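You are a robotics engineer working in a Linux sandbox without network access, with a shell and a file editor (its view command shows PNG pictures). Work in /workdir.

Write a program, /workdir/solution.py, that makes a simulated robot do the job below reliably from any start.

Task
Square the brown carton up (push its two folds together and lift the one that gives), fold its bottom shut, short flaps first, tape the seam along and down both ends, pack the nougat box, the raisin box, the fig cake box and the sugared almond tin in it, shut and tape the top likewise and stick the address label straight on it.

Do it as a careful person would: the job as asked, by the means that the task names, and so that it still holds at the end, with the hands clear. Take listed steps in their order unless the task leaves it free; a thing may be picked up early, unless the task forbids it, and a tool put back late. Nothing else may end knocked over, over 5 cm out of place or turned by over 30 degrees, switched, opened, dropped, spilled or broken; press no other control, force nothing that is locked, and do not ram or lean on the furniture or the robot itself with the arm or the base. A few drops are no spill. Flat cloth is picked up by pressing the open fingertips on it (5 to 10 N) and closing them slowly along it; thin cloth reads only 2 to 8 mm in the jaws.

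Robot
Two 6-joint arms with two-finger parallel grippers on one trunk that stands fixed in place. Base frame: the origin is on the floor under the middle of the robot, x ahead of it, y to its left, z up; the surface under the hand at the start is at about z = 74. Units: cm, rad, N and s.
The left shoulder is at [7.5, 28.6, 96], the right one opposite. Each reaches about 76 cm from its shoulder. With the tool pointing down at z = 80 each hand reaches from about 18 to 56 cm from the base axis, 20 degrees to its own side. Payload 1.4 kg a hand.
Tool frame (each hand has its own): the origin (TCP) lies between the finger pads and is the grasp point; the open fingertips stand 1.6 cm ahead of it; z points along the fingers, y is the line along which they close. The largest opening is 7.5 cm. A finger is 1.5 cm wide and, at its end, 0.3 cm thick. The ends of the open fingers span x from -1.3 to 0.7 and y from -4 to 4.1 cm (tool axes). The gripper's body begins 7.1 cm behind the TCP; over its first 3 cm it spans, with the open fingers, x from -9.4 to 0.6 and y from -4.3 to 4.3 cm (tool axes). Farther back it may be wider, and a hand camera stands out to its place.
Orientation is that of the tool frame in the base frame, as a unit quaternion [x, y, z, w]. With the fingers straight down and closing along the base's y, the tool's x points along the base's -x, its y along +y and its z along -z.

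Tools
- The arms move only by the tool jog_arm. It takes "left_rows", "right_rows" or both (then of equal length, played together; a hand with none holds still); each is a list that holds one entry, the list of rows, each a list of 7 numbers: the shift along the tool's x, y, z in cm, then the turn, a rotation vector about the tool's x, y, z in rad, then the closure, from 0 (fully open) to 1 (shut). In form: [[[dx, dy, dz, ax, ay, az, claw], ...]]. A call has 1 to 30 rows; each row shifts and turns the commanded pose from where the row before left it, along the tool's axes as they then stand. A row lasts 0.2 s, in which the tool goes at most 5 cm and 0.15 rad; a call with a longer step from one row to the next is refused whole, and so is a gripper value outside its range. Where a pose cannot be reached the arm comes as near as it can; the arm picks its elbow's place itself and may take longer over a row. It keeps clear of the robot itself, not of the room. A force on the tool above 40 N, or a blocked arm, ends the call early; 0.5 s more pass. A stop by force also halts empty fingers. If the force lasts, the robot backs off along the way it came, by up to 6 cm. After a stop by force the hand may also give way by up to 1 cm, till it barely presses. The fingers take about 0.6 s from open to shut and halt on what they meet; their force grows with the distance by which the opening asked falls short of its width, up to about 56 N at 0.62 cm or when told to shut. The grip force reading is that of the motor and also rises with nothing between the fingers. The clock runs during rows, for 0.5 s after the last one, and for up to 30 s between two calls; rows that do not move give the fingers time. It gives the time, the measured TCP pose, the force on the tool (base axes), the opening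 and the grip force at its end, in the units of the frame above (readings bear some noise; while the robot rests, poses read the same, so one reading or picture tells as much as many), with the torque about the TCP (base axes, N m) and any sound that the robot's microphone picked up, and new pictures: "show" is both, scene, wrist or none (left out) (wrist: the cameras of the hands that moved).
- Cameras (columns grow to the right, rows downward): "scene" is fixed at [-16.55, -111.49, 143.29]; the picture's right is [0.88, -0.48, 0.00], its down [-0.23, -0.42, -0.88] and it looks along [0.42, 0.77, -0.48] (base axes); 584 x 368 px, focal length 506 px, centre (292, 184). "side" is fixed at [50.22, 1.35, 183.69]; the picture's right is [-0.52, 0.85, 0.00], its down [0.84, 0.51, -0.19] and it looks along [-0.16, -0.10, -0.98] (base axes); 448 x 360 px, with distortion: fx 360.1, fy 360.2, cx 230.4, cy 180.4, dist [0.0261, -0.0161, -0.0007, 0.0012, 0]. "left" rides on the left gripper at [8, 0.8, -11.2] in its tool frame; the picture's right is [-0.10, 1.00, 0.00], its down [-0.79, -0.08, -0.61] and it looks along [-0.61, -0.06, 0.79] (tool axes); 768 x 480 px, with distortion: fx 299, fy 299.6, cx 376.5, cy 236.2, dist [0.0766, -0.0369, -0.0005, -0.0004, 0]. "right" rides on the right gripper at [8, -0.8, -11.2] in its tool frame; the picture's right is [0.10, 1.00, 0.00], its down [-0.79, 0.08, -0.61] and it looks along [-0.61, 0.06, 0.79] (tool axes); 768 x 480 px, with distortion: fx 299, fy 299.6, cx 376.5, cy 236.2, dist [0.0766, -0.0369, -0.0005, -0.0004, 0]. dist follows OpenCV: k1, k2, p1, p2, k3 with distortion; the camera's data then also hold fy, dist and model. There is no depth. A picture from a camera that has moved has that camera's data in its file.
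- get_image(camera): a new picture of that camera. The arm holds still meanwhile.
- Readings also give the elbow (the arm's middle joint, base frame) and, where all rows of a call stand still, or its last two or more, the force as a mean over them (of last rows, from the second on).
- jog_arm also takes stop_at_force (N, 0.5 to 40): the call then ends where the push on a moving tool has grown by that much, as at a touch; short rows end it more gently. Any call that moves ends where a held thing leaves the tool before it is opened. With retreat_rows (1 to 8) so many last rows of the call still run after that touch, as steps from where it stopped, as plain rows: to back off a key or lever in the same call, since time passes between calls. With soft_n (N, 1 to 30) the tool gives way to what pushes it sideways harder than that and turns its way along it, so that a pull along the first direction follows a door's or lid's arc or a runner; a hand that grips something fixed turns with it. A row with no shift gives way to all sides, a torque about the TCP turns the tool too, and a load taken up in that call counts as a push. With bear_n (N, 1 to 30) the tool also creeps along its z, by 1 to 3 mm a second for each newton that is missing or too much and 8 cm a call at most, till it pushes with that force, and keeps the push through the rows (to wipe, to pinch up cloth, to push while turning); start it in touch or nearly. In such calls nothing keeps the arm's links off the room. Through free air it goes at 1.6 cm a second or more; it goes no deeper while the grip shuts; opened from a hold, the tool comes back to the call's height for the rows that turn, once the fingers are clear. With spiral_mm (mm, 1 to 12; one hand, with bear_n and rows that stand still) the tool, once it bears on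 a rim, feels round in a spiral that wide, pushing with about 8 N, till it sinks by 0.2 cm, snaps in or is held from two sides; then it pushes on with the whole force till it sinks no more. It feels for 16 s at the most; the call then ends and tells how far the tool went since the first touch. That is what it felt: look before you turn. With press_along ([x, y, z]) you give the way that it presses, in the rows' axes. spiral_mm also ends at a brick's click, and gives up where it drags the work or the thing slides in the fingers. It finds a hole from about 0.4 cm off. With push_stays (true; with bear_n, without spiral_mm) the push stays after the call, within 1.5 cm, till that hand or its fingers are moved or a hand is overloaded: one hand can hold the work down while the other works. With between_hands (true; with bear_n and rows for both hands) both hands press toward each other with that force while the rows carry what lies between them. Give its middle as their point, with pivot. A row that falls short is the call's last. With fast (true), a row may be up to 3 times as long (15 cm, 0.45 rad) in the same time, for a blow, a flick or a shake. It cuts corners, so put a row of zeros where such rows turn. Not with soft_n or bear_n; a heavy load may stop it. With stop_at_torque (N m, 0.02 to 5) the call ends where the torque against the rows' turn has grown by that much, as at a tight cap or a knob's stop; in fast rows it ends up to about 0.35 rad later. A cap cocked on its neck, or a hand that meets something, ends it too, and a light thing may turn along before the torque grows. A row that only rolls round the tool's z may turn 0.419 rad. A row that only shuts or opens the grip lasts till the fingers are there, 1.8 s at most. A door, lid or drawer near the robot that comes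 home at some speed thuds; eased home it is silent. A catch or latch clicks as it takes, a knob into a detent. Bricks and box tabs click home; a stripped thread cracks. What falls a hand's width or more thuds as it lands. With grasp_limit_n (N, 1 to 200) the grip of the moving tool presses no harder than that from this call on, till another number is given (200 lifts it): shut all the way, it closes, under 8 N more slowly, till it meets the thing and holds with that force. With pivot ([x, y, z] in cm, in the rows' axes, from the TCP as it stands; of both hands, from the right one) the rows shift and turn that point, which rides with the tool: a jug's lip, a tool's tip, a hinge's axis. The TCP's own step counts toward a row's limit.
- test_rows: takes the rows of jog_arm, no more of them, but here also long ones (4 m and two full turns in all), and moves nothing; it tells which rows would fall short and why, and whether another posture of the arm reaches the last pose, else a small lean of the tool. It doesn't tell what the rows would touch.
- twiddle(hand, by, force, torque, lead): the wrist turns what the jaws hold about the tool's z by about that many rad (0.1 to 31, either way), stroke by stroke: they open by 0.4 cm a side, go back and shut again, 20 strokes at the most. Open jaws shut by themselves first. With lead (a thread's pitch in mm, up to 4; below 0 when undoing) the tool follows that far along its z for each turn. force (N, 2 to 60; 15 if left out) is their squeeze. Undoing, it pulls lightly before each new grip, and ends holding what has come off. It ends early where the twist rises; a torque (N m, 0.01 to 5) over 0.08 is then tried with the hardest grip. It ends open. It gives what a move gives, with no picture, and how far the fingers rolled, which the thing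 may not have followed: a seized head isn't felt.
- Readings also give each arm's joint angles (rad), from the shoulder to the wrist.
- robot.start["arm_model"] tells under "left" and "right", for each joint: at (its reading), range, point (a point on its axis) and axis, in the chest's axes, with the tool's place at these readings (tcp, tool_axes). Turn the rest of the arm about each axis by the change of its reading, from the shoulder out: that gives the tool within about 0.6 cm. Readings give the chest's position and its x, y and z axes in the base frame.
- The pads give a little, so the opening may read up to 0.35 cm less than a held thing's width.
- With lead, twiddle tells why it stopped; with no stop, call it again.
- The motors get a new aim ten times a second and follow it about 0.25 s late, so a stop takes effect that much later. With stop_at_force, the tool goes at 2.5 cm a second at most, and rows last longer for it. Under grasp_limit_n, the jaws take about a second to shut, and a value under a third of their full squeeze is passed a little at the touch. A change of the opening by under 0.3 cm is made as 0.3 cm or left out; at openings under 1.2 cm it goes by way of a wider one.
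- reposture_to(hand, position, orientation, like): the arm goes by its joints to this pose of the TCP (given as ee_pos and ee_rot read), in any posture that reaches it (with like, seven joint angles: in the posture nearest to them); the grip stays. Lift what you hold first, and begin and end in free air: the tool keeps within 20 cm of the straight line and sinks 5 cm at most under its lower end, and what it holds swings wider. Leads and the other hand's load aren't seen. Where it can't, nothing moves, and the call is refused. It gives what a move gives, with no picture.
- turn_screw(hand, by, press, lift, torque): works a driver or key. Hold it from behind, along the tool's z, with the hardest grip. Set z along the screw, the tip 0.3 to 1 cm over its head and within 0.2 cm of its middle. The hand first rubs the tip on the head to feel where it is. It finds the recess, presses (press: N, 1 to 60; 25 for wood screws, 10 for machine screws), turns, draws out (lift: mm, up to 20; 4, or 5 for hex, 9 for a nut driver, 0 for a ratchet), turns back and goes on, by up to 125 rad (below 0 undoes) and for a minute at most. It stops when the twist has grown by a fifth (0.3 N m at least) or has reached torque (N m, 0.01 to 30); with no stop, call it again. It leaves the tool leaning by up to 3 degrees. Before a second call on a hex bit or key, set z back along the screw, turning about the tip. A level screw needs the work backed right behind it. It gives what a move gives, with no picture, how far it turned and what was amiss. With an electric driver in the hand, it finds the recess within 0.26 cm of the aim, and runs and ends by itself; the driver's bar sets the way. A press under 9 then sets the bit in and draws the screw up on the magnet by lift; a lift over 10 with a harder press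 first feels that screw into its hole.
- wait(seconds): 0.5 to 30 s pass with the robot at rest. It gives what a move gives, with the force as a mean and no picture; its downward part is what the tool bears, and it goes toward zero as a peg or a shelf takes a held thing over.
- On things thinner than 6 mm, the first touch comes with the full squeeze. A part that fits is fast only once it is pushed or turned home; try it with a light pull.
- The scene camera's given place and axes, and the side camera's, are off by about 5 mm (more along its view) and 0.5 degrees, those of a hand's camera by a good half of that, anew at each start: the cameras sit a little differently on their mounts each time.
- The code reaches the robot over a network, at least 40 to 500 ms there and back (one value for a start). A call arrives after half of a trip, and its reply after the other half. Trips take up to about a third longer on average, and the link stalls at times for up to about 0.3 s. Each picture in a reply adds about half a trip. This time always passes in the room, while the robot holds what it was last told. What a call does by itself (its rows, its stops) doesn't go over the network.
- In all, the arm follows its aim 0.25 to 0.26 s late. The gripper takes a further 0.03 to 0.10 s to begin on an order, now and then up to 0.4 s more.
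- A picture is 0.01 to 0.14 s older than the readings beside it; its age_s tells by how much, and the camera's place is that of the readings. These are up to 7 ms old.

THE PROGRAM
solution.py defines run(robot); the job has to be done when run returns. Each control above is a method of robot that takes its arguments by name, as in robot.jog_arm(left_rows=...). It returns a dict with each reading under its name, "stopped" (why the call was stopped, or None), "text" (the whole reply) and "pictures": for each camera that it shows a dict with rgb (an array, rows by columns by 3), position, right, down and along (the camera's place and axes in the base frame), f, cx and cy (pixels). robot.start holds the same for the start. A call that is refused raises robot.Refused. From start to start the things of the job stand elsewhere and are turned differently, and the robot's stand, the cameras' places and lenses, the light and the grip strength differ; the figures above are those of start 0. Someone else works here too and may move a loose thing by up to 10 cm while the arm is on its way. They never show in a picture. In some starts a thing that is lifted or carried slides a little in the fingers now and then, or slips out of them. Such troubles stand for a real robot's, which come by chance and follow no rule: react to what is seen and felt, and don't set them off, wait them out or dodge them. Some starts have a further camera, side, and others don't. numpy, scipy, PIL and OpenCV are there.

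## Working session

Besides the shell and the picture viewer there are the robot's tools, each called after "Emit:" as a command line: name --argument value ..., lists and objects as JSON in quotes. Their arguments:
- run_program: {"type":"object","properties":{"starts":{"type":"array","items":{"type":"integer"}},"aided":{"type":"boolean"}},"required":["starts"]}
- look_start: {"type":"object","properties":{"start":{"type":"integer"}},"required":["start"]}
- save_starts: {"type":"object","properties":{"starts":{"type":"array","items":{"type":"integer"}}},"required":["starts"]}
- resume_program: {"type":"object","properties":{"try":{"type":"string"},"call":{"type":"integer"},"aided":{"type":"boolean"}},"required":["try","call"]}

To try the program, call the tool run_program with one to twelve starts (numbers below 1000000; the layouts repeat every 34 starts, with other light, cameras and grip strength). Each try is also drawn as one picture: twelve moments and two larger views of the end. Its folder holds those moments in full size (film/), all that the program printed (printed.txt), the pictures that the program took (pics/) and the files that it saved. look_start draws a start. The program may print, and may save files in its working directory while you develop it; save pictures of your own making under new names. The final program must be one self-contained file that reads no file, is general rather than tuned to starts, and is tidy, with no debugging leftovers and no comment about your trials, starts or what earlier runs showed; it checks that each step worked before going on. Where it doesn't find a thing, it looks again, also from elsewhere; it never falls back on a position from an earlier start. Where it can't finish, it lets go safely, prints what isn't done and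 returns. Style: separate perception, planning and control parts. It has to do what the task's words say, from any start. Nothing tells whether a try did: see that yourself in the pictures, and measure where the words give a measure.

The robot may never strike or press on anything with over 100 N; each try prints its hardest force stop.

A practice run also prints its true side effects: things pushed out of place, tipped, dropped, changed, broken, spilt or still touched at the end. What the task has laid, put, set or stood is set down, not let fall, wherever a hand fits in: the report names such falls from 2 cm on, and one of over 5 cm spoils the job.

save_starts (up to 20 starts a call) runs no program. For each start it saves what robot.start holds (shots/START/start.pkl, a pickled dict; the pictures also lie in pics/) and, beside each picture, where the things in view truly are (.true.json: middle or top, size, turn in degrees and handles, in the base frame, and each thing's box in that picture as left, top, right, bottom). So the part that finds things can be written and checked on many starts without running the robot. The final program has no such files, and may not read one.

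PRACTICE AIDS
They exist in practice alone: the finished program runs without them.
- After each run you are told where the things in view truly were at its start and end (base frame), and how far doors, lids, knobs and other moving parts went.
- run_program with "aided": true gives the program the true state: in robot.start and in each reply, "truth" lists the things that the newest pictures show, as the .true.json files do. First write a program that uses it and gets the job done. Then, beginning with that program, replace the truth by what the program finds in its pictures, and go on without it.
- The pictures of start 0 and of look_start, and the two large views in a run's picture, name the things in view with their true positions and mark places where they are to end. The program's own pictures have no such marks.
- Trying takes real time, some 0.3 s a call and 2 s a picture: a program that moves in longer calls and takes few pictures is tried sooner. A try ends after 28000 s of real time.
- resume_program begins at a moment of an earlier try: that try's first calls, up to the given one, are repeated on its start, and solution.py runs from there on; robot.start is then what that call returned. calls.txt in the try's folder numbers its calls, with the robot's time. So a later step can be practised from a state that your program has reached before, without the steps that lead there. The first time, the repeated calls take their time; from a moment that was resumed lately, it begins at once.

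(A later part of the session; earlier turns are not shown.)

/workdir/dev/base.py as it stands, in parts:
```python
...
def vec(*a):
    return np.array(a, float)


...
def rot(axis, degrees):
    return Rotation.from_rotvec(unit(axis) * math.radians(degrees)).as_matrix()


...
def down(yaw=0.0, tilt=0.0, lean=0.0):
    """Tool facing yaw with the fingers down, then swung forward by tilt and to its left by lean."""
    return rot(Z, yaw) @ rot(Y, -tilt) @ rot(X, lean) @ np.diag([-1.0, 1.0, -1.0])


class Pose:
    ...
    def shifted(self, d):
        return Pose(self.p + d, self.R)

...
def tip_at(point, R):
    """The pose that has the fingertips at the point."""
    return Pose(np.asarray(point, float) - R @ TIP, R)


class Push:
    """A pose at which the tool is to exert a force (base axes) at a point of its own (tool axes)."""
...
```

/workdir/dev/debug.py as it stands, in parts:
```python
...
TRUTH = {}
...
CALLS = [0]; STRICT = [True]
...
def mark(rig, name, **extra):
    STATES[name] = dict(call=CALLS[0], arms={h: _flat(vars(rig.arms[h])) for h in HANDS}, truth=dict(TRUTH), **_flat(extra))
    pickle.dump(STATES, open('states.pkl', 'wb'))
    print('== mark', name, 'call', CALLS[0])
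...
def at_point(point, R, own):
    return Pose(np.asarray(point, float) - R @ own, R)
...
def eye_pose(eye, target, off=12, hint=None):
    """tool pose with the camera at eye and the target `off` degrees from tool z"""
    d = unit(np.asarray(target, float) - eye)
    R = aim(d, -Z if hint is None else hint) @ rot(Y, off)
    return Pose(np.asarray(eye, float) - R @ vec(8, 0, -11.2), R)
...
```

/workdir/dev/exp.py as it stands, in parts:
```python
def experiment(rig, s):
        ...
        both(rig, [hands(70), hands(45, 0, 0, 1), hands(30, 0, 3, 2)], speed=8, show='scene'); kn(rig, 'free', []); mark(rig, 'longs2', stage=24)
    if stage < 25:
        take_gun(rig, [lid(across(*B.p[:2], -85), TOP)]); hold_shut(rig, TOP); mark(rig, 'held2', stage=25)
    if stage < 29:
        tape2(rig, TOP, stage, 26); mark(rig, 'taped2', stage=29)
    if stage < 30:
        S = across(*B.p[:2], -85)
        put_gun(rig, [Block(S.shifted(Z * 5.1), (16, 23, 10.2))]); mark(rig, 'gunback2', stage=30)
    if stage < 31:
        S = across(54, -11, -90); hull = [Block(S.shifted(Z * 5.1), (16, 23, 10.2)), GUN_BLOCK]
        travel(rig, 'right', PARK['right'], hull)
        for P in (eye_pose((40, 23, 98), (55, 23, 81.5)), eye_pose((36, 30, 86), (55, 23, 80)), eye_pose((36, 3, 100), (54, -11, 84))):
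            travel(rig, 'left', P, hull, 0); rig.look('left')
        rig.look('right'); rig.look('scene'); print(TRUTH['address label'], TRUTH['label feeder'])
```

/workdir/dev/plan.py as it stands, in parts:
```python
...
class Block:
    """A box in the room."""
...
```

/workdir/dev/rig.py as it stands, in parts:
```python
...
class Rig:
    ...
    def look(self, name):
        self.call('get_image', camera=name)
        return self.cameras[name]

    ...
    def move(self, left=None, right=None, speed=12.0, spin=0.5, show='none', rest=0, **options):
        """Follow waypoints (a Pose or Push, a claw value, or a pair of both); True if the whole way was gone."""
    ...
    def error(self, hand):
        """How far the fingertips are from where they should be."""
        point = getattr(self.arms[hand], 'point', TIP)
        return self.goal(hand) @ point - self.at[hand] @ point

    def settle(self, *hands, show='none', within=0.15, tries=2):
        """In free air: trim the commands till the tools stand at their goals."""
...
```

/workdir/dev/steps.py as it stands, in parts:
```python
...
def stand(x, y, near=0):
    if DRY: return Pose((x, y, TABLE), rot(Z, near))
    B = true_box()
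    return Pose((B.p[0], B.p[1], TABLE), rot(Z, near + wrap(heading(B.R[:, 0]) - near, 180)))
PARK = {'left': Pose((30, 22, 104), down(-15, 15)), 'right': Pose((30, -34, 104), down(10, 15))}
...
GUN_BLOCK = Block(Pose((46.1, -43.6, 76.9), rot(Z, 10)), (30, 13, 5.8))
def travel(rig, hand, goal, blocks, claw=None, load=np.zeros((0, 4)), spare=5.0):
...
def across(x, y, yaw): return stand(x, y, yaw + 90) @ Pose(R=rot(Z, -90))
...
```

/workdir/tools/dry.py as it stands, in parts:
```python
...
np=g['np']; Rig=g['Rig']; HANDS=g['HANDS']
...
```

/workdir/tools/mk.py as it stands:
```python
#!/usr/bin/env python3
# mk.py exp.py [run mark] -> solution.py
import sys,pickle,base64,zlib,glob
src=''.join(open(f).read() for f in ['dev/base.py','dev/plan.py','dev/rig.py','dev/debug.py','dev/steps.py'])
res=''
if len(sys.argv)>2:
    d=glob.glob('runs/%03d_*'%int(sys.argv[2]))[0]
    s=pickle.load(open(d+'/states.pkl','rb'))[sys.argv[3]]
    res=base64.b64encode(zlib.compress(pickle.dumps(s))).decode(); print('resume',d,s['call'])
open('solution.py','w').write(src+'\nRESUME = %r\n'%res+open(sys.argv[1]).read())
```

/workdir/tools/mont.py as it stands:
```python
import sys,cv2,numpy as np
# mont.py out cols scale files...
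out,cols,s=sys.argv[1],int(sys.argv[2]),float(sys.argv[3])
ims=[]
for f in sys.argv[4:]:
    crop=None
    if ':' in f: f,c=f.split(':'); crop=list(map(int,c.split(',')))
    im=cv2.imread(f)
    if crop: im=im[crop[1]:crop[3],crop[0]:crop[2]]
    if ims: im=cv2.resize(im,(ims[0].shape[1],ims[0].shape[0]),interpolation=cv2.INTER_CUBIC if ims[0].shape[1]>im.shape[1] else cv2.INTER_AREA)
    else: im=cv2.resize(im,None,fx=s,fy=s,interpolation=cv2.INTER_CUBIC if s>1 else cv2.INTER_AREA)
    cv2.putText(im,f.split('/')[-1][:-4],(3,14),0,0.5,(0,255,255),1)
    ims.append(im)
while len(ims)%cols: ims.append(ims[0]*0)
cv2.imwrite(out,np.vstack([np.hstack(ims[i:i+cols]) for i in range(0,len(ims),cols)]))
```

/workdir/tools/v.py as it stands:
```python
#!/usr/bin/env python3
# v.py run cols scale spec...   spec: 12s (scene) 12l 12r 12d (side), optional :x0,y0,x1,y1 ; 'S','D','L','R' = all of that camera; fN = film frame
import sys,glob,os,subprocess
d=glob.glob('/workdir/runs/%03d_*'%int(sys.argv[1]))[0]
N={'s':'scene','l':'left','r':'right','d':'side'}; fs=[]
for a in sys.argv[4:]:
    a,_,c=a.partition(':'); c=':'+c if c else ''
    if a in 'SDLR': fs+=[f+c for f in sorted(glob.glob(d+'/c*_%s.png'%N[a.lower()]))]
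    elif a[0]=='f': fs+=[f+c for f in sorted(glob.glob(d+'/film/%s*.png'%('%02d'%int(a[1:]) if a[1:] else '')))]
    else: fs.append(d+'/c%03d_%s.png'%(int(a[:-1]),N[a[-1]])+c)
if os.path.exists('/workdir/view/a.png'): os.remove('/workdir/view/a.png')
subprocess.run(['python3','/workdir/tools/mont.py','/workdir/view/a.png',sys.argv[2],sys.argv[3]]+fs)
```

View /workdir/view/a.png

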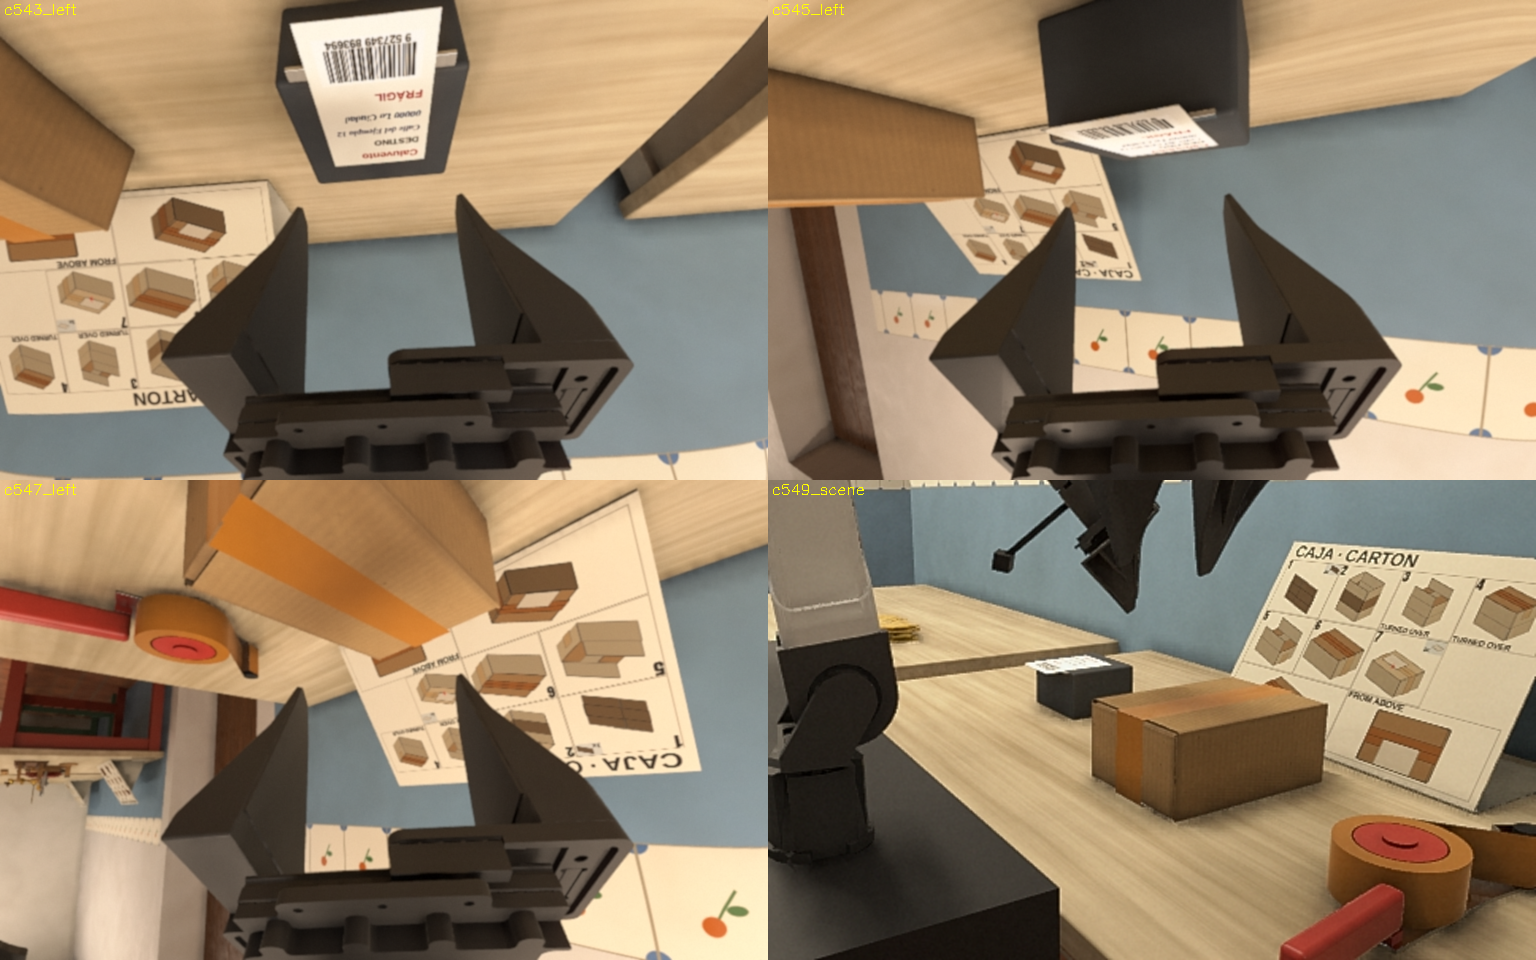

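```bash
cd /workdir; cat >> dev/exp.py <<'E'
    if stage < 32:
        S = across(54, -11, -90); hull = [Block(S.shifted(Z * 5.1), (16, 23, 10.2)), GUN_BLOCK]
        travel(rig, 'right', eye_pose((40, -4, 96), (46, 23, 81.5), 20), hull, 0)
        G = lambda x, z, t=68, y=23: tip_at((x, y, z), down(0, t) @ rot(Z, 90))
        P = G(51.1, 81.5)
        travel(rig, 'left', G(45, 82.5), hull, 0.6); rig.settle('left', show='wrist')
        rig.move(left=G(48.5, 81.7), speed=5, rest=1); rig.settle('left')
        rig.move(left=P, speed=4, rest=1); rig.settle('left', show='wrist'); rig.look('right')
        rig.move(left=1, rest=6, grasp_limit_n=40, show='both'); rig.look('right'); print(rig.gap, rig.force['left'])
        for x, z in ((50.5, 82.5), (49, 85), (47, 89), (44, 93)):
            rig.move(left=G(x, z), speed=4, rest=1, show='both'); rig.look('right'); print(CALLS[0], rig.force['left'], rig.error('left'), rig.reply.get('heard'), TRUTH['address label'])
        mark(rig, 'label', stage=32)
E
sed -i 's/    if stage < 31:/    if stage < 30:/' dev/exp.py
python3 tools/mk.py dev/exp.py 93 gunback2; python3 tools/dry.py | grep -o -e 'DRY.*' -e 'travel.*' -e 'dry.*' -e '.*Error.*' -e 'no route' | grep -v '_gun:'
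```

```text
resume runs/093_start42 540
travel right margin 0.66 [0.73 0.64 1.29 0.58 0.4  0.49] room [ 3.07 -6.67] [17.9 22.6 32.1 10.3 34.6 13.1 22.8 -6.7]
DRY #541 experiment:1198 run:613 apart -5.3
DRY #542 experiment:1201 run:613 apart -5.3
DRY #546 experiment:1203 run:613 left feeder/board/table/gun [-1.3 21.6  6.8 50.4]
DRY #547 experiment:1204 run:613 left feeder/board/table/gun [-0.6 22.2  6.8 50.4]
DRY #548 experiment:1206 run:613 left feeder/board/table/gun [-0.1 22.4  7.3 50.5]
dry time 37 s, calls 551
```

```bash
cd /workdir; python3 - <<'E'
s=open('dev/exp.py').read()
l="        travel(rig, 'right', eye_pose((40, -4, 96), (46, 23, 81.5), 20), hull, 0)\n"
s=s.replace(l,'').replace("0.6); rig.settle('left', show='wrist')\n","0.6); rig.settle('left', show='wrist')\n"+l.replace("(40, -4, 96)","(44, -6, 94)"))
open('dev/exp.py','w').write(s)
E
python3 tools/mk.py dev/exp.py 93 gunback2; python3 tools/dry.py | grep -o -e 'DRY.*' -e 'travel.*' -e 'dry.*' -e '.*Error.*' -e 'no route' | grep -v '_gun:'
```

```text
resume runs/093_start42 540
DRY #544 experiment:1203 run:613 left feeder/board/table/gun [-1.3 21.6  6.8 50.4]
DRY #545 experiment:1204 run:613 left feeder/board/table/gun [-0.6 22.2  6.8 50.4]
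DRY #546 experiment:1206 run:613 left feeder/board/table/gun [-0.1 22.4  7.3 50.5]
dry time 23 s, calls 549
```

Emit:
resume_program --try "093_start42" --call 540 --aided true

```text
start 42: the program ran to its end; ended at 1311 s after 21 calls; force stops 0; side effects: pc label is still touched; picture: runs/094_start42/film.png
truly, at the start (base frame, cm): brown carton middle [44.7, -4.5, 74.2], turned -90.0 degrees; nougat box middle [39.6, 37.1, 75.2], turned -98.0 degrees; brown carton inside top [40.5, -4.5, 81.8], turned -90.0 degrees; raisin box middle [32.9, 23.4, 75.8], turned 22.0 degrees; fig cake box middle [29.1, 12.1, 75.5], turned 95.0 degrees; sugared almond tin middle [50.3, 34.2, 76.9], turned -42.0 degrees; address label middle [55.2, 23.0, 81.5], turned -90.0 degrees; brown carton front bottom flap middle [36.1, -4.5, 74.2], turned to 0.0 degrees (shut 90.0, open 0.0); brown carton left bottom flap middle [36.5, -1.0, 74.8], turned to 0.0 degrees (shut 90.0, open 0.0); brown carton back bottom flap middle [36.1, -19.5, 75.1], turned to 0.0 degrees (shut 90.0, open 0.0); brown carton left wall middle [44.7, -1.0, 74.8], turned to 2.0 degrees (shut 90.0, open 0.0); brown carton right bottom flap middle [36.5, -23.0, 74.4], turned to -0.0 degrees (shut 90.0, open 0.0); brown carton back wall middle [44.7, -19.5, 75.1], turned to 178.0 degrees (shut 90.0, open 0.0); brown carton right wall middle [44.7, -23.0, 74.4], turned to 2.0 degrees (shut 90.0, open 0.0); label feeder middle [57.8, 23.0, 77.7], turned -90.0 degrees; brown carton left top flap middle [52.9, -1.0, 74.8], turned to 0.0 degrees (shut 90.0, open 0.0)
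truly, at the end (base frame, cm): brown carton middle [54.0, -3.9, 79.0], turned 1.0 degrees; address label middle [46.8, 22.9, 89.9], turned -91.0 degrees; brown carton front top flap middle [54.1, -7.8, 83.8], turned to 90.2 degrees (shut 90.0, open 0.0); brown carton left top flap middle [46.9, -11.7, 83.4], turned to 89.9 degrees (shut 90.0, open 0.0); label feeder middle [57.8, 23.0, 77.7], turned -90.0 degrees; brown carton left wall middle [43.1, -11.8, 79.0], turned to 89.4 degrees (shut 90.0, open 0.0); brown carton back top flap middle [54.4, -15.5, 83.8], turned to 90.2 degrees (shut 90.0, open 0.0); brown carton back bottom flap middle [54.4, -15.5, 74.2], turned to 90.0 degrees (shut 90.0, open 0.0); brown carton back wall middle [54.4, -19.3, 79.0], turned to 90.6 degrees (shut 90.0, open 0.0); leaflet middle [81.6, -13.0, 87.3], turned -90.0 degrees
truly, parts that move: brown carton front bottom flap turns from 90 (shut) to 0 (open) degrees: 0 at the start, 0 to 0 on the way, 0 at the end; brown carton left bottom flap turns from 90 (shut) to 0 (open) degrees: 0 at the start, 0 to 0 on the way, 0 at the end; brown carton back bottom flap turns from 90 (shut) to 0 (open) degrees: 0 at the start, 0 to 90 on the way, 90 at the end; brown carton left wall turns from 90 (shut) to 0 (open) degrees: 2 at the start, 2 to 89.4 on the way, 89.4 at the end; brown carton right bottom flap turns from 90 (shut) to 0 (open) degrees: -0 at the start, -0 to -0 on the way, -0 at the end; brown carton back wall turns from 90 (shut) to 0 (open) degrees: 178 at the start, 90.6 to 178 on the way, 90.6 at the end; brown carton right wall turns from 90 (shut) to 0 (open) degrees: 2 at the start, 2 to 2 on the way, 2 at the end; brown carton left top flap turns from 90 (shut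) to 0 (open) degrees: 0 at the start, 0 to 90 on the way, 89.9 at the end
{'left': 0.53, 'right': 7.49} [-4.4  0.2  2.5]
555 [ 2.1 -0.5 -2. ] [-0.2   0.13 -0.57] None {'name': 'address label', 'centre': [54.5, 23.0, 82.3], 'size': [7.6, 11.4, 0.0], 'yaw': -90.0, 'tilt': 2, 'foot_top_z': [81.5, 83.2], 't': None, 'call': 555}
557 [-0.3 -0.6 -1.2] [-0.01  0.2  -0.03] None {'name': 'address label', 'centre': [52.6, 22.9, 83.3], 'size': [7.6, 11.4, 0.0], 'yaw': -91.0, 'tilt': 19, 'foot_top_z': [81.5, 85.2], 't': None, 'call': 557}
559 [ 0.8 -0.7 -2.1] [0.06 0.27 0.03] None {'name': 'address label', 'centre': [49.8, 22.9, 85.8], 'size': [7.6, 11.4, 0.0], 'yaw': -91.0, 'tilt': 38, 'foot_top_z': [82.6, 89.1], 't': None, 'call': 559}
561 [ 1.4 -0.8 -0.3] [ 0.08  0.2  -0.11] None {'name': 'address label', 'centre': [46.8, 22.9, 89.9], 'size': [7.6, 11.4, 0.0], 'yaw': -91.0, 'tilt': 37, 'foot_top_z': [86.7, 93.2], 't': None, 'call': 561}
== mark label call 561
```

```bash
cd /workdir; ls runs/094_start42/c5*png | sed 's/.*\///' | tr '\n' ' '; python3 tools/v.py 94 4 1.0 552r:200,20,600,300 554r:200,20,600,300 558r:200,20,600,300 562r:200,20,600,300 551l:184,40,584,320 553l:184,40,584,320 561l:184,40,584,320 561s:100,20,500,300
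```

```text
c542_left.png c543_left.png c549_left.png c550_left.png c551_right.png c552_left.png c552_scene.png c553_right.png c554_left.png c554_scene.png c555_right.png c556_left.png c556_scene.png c557_right.png c558_left.png c558_scene.png c559_right.png c560_left.png c560_scene.png c561_right.png [ WARN:0@0.009] global loadsave.cpp:275 findDecoder imread_('/workdir/runs/094_start42/c552_right.png'): can't open/read file: check file path/integrity
Traceback (most recent call last):
  File "/workdir/tools/mont.py", line 9, in <module>
    if crop: im=im[crop[1]:crop[3],crop[0]:crop[2]]
                ~~^^^^^^^^^^^^^^^^^^^^^^^^^^^^^^^^^
TypeError: 'NoneType' object is not subscriptable
```

View /workdir/view/a.png

```text
The path /workdir/view/a.png does not exist. Please provide a valid path.
```

```bash
cd /workdir; python3 tools/v.py 94 4 1.0 551r:200,20,600,300 553r:200,20,600,300 557r:200,20,600,300 561r:200,20,600,300 550l:184,40,584,320 552l:184,40,584,320 560l:184,40,584,320 560s:100,20,500,300
```

```text
(no output)
```

View /workdir/view/a.png

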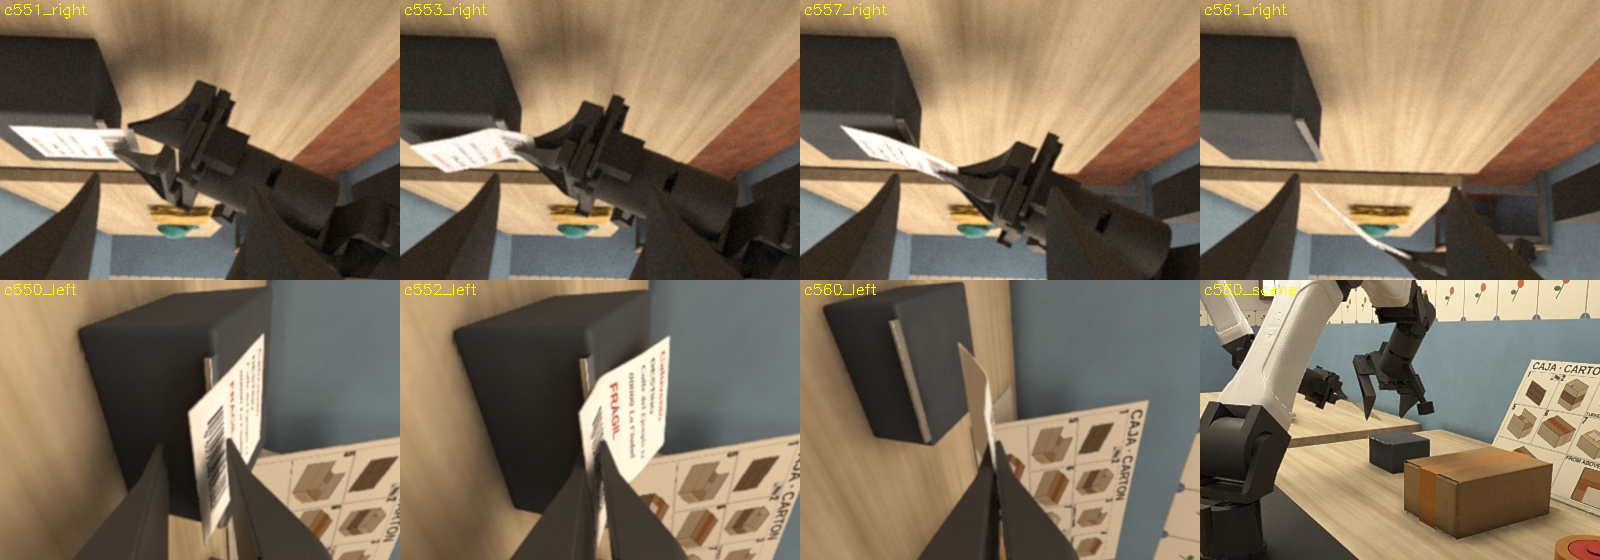

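```bash
cd /workdir; python3 - <<'E'
import cv2
a=cv2.imread('runs/085_start42/c289_left.png')[30:330,0:300]; b=cv2.imread('runs/088_start42/c380_left.png')[0:280,470:768]
a=cv2.resize(a[:150,100:260],None,fx=4,fy=4,interpolation=cv2.INTER_CUBIC); b=cv2.resize(b[120:270,30:190],None,fx=4,fy=4,interpolation=cv2.INTER_CUBIC)
import numpy as np
cv2.imwrite('view/a.png',np.hstack([a,b]))
E
```

```text
(no output)
```

View /workdir/view/a.png

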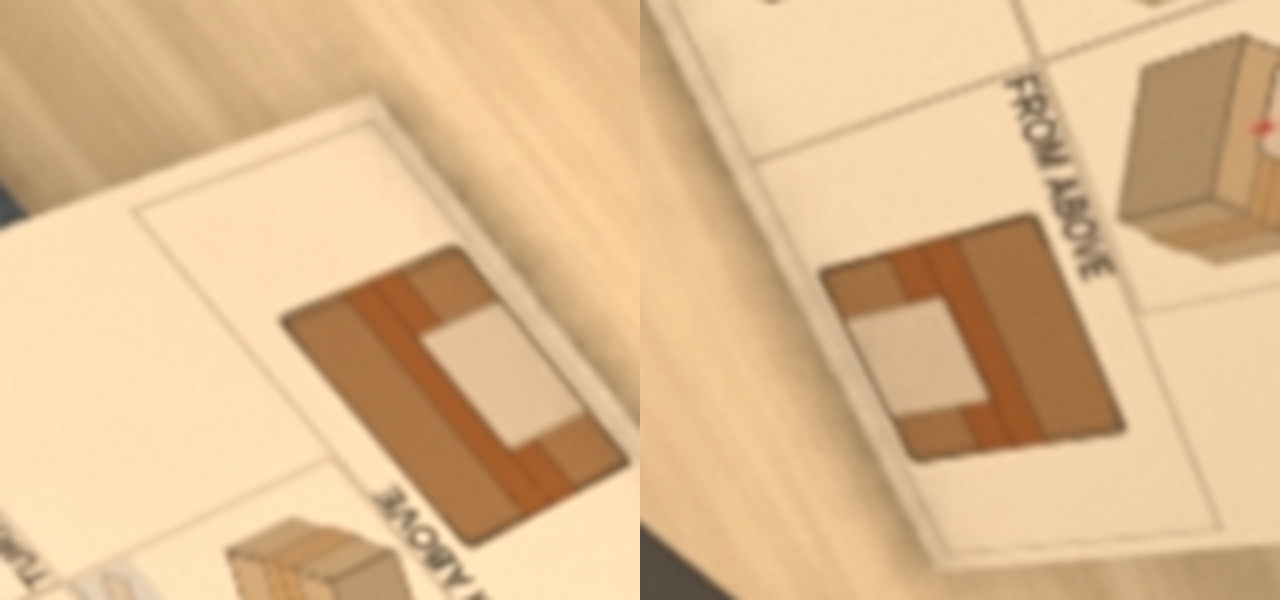

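```bash
cd /workdir; cat >> dev/exp.py <<'E'
    if stage < 33:
        S = stand(54, -11.6, 0); top = 10.2; hull = [Block(S.shifted(Z * 5.1), (23, 16, 10.2)), GUN_BLOCK]
        L = lambda s: print(CALLS[0], s, rig.force['left'], rig.error('left'), rig.force['right'], rig.reply.get('heard'), [TRUTH['address label'][k] for k in ('centre', 'yaw', 'tilt', 'foot_top_z', 'call')])
        G = lambda x, z, t=68: S @ tip_at((x, 3.0, top + z), down(0, t) @ rot(Z, 90))
        own = vec(0.5, 0, 1.6)
        D = lambda x, z, f=0, y=3.0: Push(S @ at_point((x, y, top + z), down(75, 30), own), (0, 0, -f), own)
        travel(rig, 'right', D(4, 4, 0, -6).pose, hull, 1)
        travel(rig, 'left', G(-1.7, 8), hull, load=np.array([[0, 0, 5, 4.0]])); rig.settle('left', show='both'); L('hover')
        rig.move(left=G(-1.7, 6.2), speed=3, rest=1, show='scene'); L('touch')
        rig.move(left=[G(-2.6, 4), G(-3.2, 2), G(-3.4, 0.9)], speed=3, rest=1); rig.settle('left', show='both'); L('laid')
        rig.move(right=[D(3.5, 2.5), D(3.5, 0.8)], speed=6); rig.settle('right')
        rig.move(right=[D(3.5, 0), D(3.5, 0, 5)], speed=3, rest=2, show='both'); L('pinned')
        rig.move(right=D(1.0, 0, 5), speed=3, rest=1, show='both'); L('swept')
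        rig.move(left=(G(-3.4, 1.3), 0.85), rest=4, show='both'); L('opened')
        rig.move(left=[G(-6.5, 1.3), G(-9, 3.5)], speed=3, rest=1, show='both'); L('out')
        travel(rig, 'left', PARK['left'], hull)
        rig.move(right=D(-5, 0, 5), speed=3, rest=1, show='both'); L('swept')
        rig.move(right=[D(-5, 0.5), D(-5, 5)], speed=5, rest=1, show='both'); L('up'); mark(rig, 'stuck', stage=33)
E
python3 tools/mk.py dev/exp.py 94 label; python3 tools/dry.py | grep -o -e 'DRY.*' -e 'travel.*' -e 'dry.*' -e '.*Error.*' -e 'no route' | grep -v '_gun:'
```

```text
resume runs/094_start42 561
travel right margin 0.05 [0.15 1.04 0.6  1.28 0.48 1.1 ] room [2.98 4.21] [14.4 21.2 38.4  4.2 14.8 33.3  5.7 28. ]
DRY #562 experiment:1214 run:613 right margin 0.05 [0.15 1.06 0.59 1.28 0.47 1.11] trunk 22.0
DRY #566 experiment:1218 run:613 right margin 0.00 [0.32 1.15 0.47 1.23 0.42 0.91] trunk 20.2
dry time 33 s, calls 573
```

```bash
cd /workdir; sed -i 's/down(75, 30), own/down(55, 42), own/' dev/exp.py; python3 tools/mk.py dev/exp.py 94 label; python3 tools/dry.py | grep -o -e 'DRY.*' -e 'travel.*' -e 'dry.*' -e '.*Error.*' -e 'no route' | grep -v '_gun:'
```

```text
resume runs/094_start42 561
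DRY #569 experiment:1221 run:613 apart 1.7
DRY #570 experiment:1222 run:613 apart 2.1
dry time 35 s, calls 573
```

Emit:
resume_program --try "094_start42" --call 561 --aided true

```text
start 42: the program ran to its end; ended at 1358 s after 17 calls; force stops 0; side effects: none; picture: runs/095_start42/film.png
truly, at the start (base frame, cm): brown carton middle [44.7, -4.5, 74.2], turned -90.0 degrees; nougat box middle [39.6, 37.1, 75.2], turned -98.0 degrees; brown carton inside top [40.5, -4.5, 81.8], turned -90.0 degrees; raisin box middle [32.9, 23.4, 75.8], turned 22.0 degrees; fig cake box middle [29.1, 12.1, 75.5], turned 95.0 degrees; sugared almond tin middle [50.3, 34.2, 76.9], turned -42.0 degrees; address label middle [55.2, 23.0, 81.5], turned -90.0 degrees; brown carton front bottom flap middle [36.1, -4.5, 74.2], turned to 0.0 degrees (shut 90.0, open 0.0); brown carton left bottom flap middle [36.5, -1.0, 74.8], turned to 0.0 degrees (shut 90.0, open 0.0); brown carton back bottom flap middle [36.1, -19.5, 75.1], turned to 0.0 degrees (shut 90.0, open 0.0); brown carton left wall middle [44.7, -1.0, 74.8], turned to 2.0 degrees (shut 90.0, open 0.0); brown carton right bottom flap middle [36.5, -23.0, 74.4], turned to -0.0 degrees (shut 90.0, open 0.0); brown carton back wall middle [44.7, -19.5, 75.1], turned to 178.0 degrees (shut 90.0, open 0.0); brown carton right wall middle [44.7, -23.0, 74.4], turned to 2.0 degrees (shut 90.0, open 0.0); label feeder middle [57.8, 23.0, 77.7], turned -90.0 degrees; brown carton left top flap middle [52.9, -1.0, 74.8], turned to 0.0 degrees (shut 90.0, open 0.0)
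truly, at the end (base frame, cm): brown carton middle [53.3, -4.1, 79.0], turned 2.0 degrees; fig cake box middle [51.1, -9.8, 76.1], turned 0.0 degrees; address label middle [54.3, -8.2, 84.0], turned -88.0 degrees; brown carton left top flap middle [46.2, -12.0, 83.4], turned to 89.9 degrees (shut 90.0, open 0.0); brown carton front top flap middle [53.4, -7.9, 83.8], turned to 90.2 degrees (shut 90.0, open 0.0); brown carton back top flap middle [53.8, -15.6, 83.8], turned to 90.1 degrees (shut 90.0, open 0.0); brown carton left wall middle [42.4, -12.2, 79.0], turned to 89.4 degrees (shut 90.0, open 0.0); brown carton right top flap middle [61.0, -11.5, 83.4], turned to 89.9 degrees (shut 90.0, open 0.0); brown carton back wall middle [53.9, -19.4, 79.0], turned to 90.6 degrees (shut 90.0, open 0.0); brown carton back bottom flap middle [53.8, -15.6, 74.2], turned to 90.0 degrees (shut 90.0, open 0.0); leaflet middle [81.6, -13.0, 87.3], turned -90.0 degrees; red tape gun middle [46.4, -42.5, 76.9], turned 9.0 degrees; label feeder middle [57.8, 23.0, 77.7], turned -90.0 degrees
truly, parts that move: brown carton front bottom flap turns from 90 (shut) to 0 (open) degrees: 0 at the start, 0 to 90 on the way, 90 at the end; brown carton left bottom flap turns from 90 (shut) to 0 (open) degrees: 0 at the start, 0 to 89.7 on the way, 89.7 at the end; brown carton back bottom flap turns from 90 (shut) to 0 (open) degrees: 0 at the start, 0 to 90 on the way, 90 at the end; brown carton left wall turns from 90 (shut) to 0 (open) degrees: 2 at the start, 2 to 89.4 on the way, 89.4 at the end; brown carton right bottom flap turns from 90 (shut) to 0 (open) degrees: -0 at the start, -0 to -0 on the way, -0 at the end; brown carton back wall turns from 90 (shut) to 0 (open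) degrees: 178 at the start, 90.6 to 178 on the way, 90.6 at the end; brown carton right wall turns from 90 (shut) to 0 (open) degrees: 2 at the start, 2 to 2 on the way, 2 at the end; brown carton left top flap turns from 90 (shut) to 0 (open) degrees: 0 at the start, 0 to 89.9 on the way, 89.9 at the end
564 hover [-1.5  2.5 -0.5] [0.01 0.05 0.13] [-1.   0.2 -0.4] None [[55.8, -8.1, 88.9], -89.0, 37, [85.7, 92.2], 564]
565 touch [-0.7 -0.7  0.4] [0.01 0.13 0.03] [-1.4  0.4  0.9] None [[55.8, -8.2, 87.2], -90.0, 38, [84.0, 90.5], 565]
568 laid [0.2 0.1 0.4] [ 0.    0.09 -0.22] [-1.3 -0.4  0. ] None [[55.1, -8.2, 84.7], -89.0, 1, [84.0, 85.5], 568]
572 pinned [ 1.  -0.4  1.7] [ 0.01  0.11 -0.19] [-1.2 -1.6  7.8] None [[55.1, -8.2, 84.7], -89.0, 0, [84.0, 85.5], 572]
573 swept [0.9 1.5 2.9] [ 0.01  0.1  -0.2 ] [4.4 1.3 3.2] None [[55.1, -8.2, 84.7], -89.0, 0, [84.0, 85.5], 573]
574 opened [ 1.4 -1.6 -0.8] [-0.14  0.1  -0.2 ] [ 4.2 -0.5  4.4] None [[55.1, -8.2, 84.5], -89.0, 0, [84.0, 85.1], 574]
575 out [ 0.3 -1.9 -0.5] [0.03 0.13 0.7 ] [3.5 1.  4. ] None [[55.0, -8.2, 84.0], -89.0, 0, [84.0, 84.0], 575]
577 swept [ 1.1 -1.4  1.9] [-0.03  0.21 -0.09] [4.1 0.  3.7] None [[54.3, -8.2, 84.0], -88.0, 0, [84.0, 84.0], 577]
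578 up [ 0.9 -0.8  0.4] [-0.02  0.2  -0.08] [ 1.1  0.1 -0.9] None [[54.3, -8.2, 84.0], -88.0, 0, [84.0, 84.0], 578]
== mark stuck call 578
```

```bash
cd /workdir; python3 tools/v.py 95 2 1.0 578s 578r
```

```text
(no output)
```

View /workdir/view/a.png

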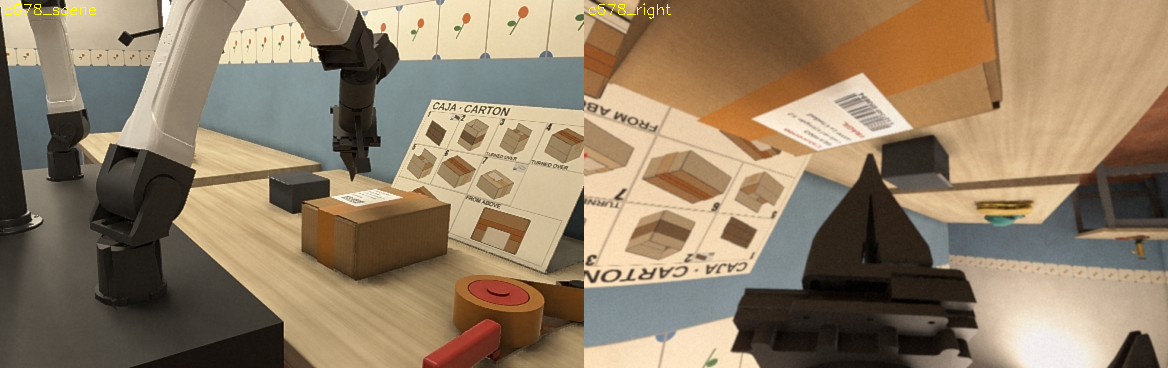

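```bash
cd /workdir; cp dev/steps.py dev/steps_aided_v1.py; cp dev/exp.py dev/exp_v1.py; python3 - <<'E'
import cv2,numpy as np
rows=[]
for ss in ((0,1,2,3,4,5),(7,11,13,16,19,23)):
    rows.append(np.hstack([cv2.resize(cv2.imread(f'shots/{s}/pics/'+[f for f in __import__("os").listdir(f"shots/{s}/pics") if f.endswith("scene.png")][0]),(292,184),interpolation=cv2.INTER_AREA) for s in ss]))
    rows.append(np.hstack([cv2.resize(cv2.imread(f'shots/{s}/pics/'+[f for f in __import__("os").listdir(f"shots/{s}/pics") if f.endswith("right.png")][0]),(292,184),interpolation=cv2.INTER_AREA) for s in ss]))
cv2.imwrite('view/a.png',np.vstack(rows))
E
nproc; free -g | head -2; ls runs/*/c*_left.png runs/*/c*_right.png | wc -l; ls -d runs/* | sed 's/.*_//' | sort | uniq -c
```

```text
2
               total        used        free      shared  buff/cache   available
Mem:               3           0           3           0           0           3
169
      2 start0
      1 start103
      1 start14
     49 start42
      6 start5
     35 start8
```

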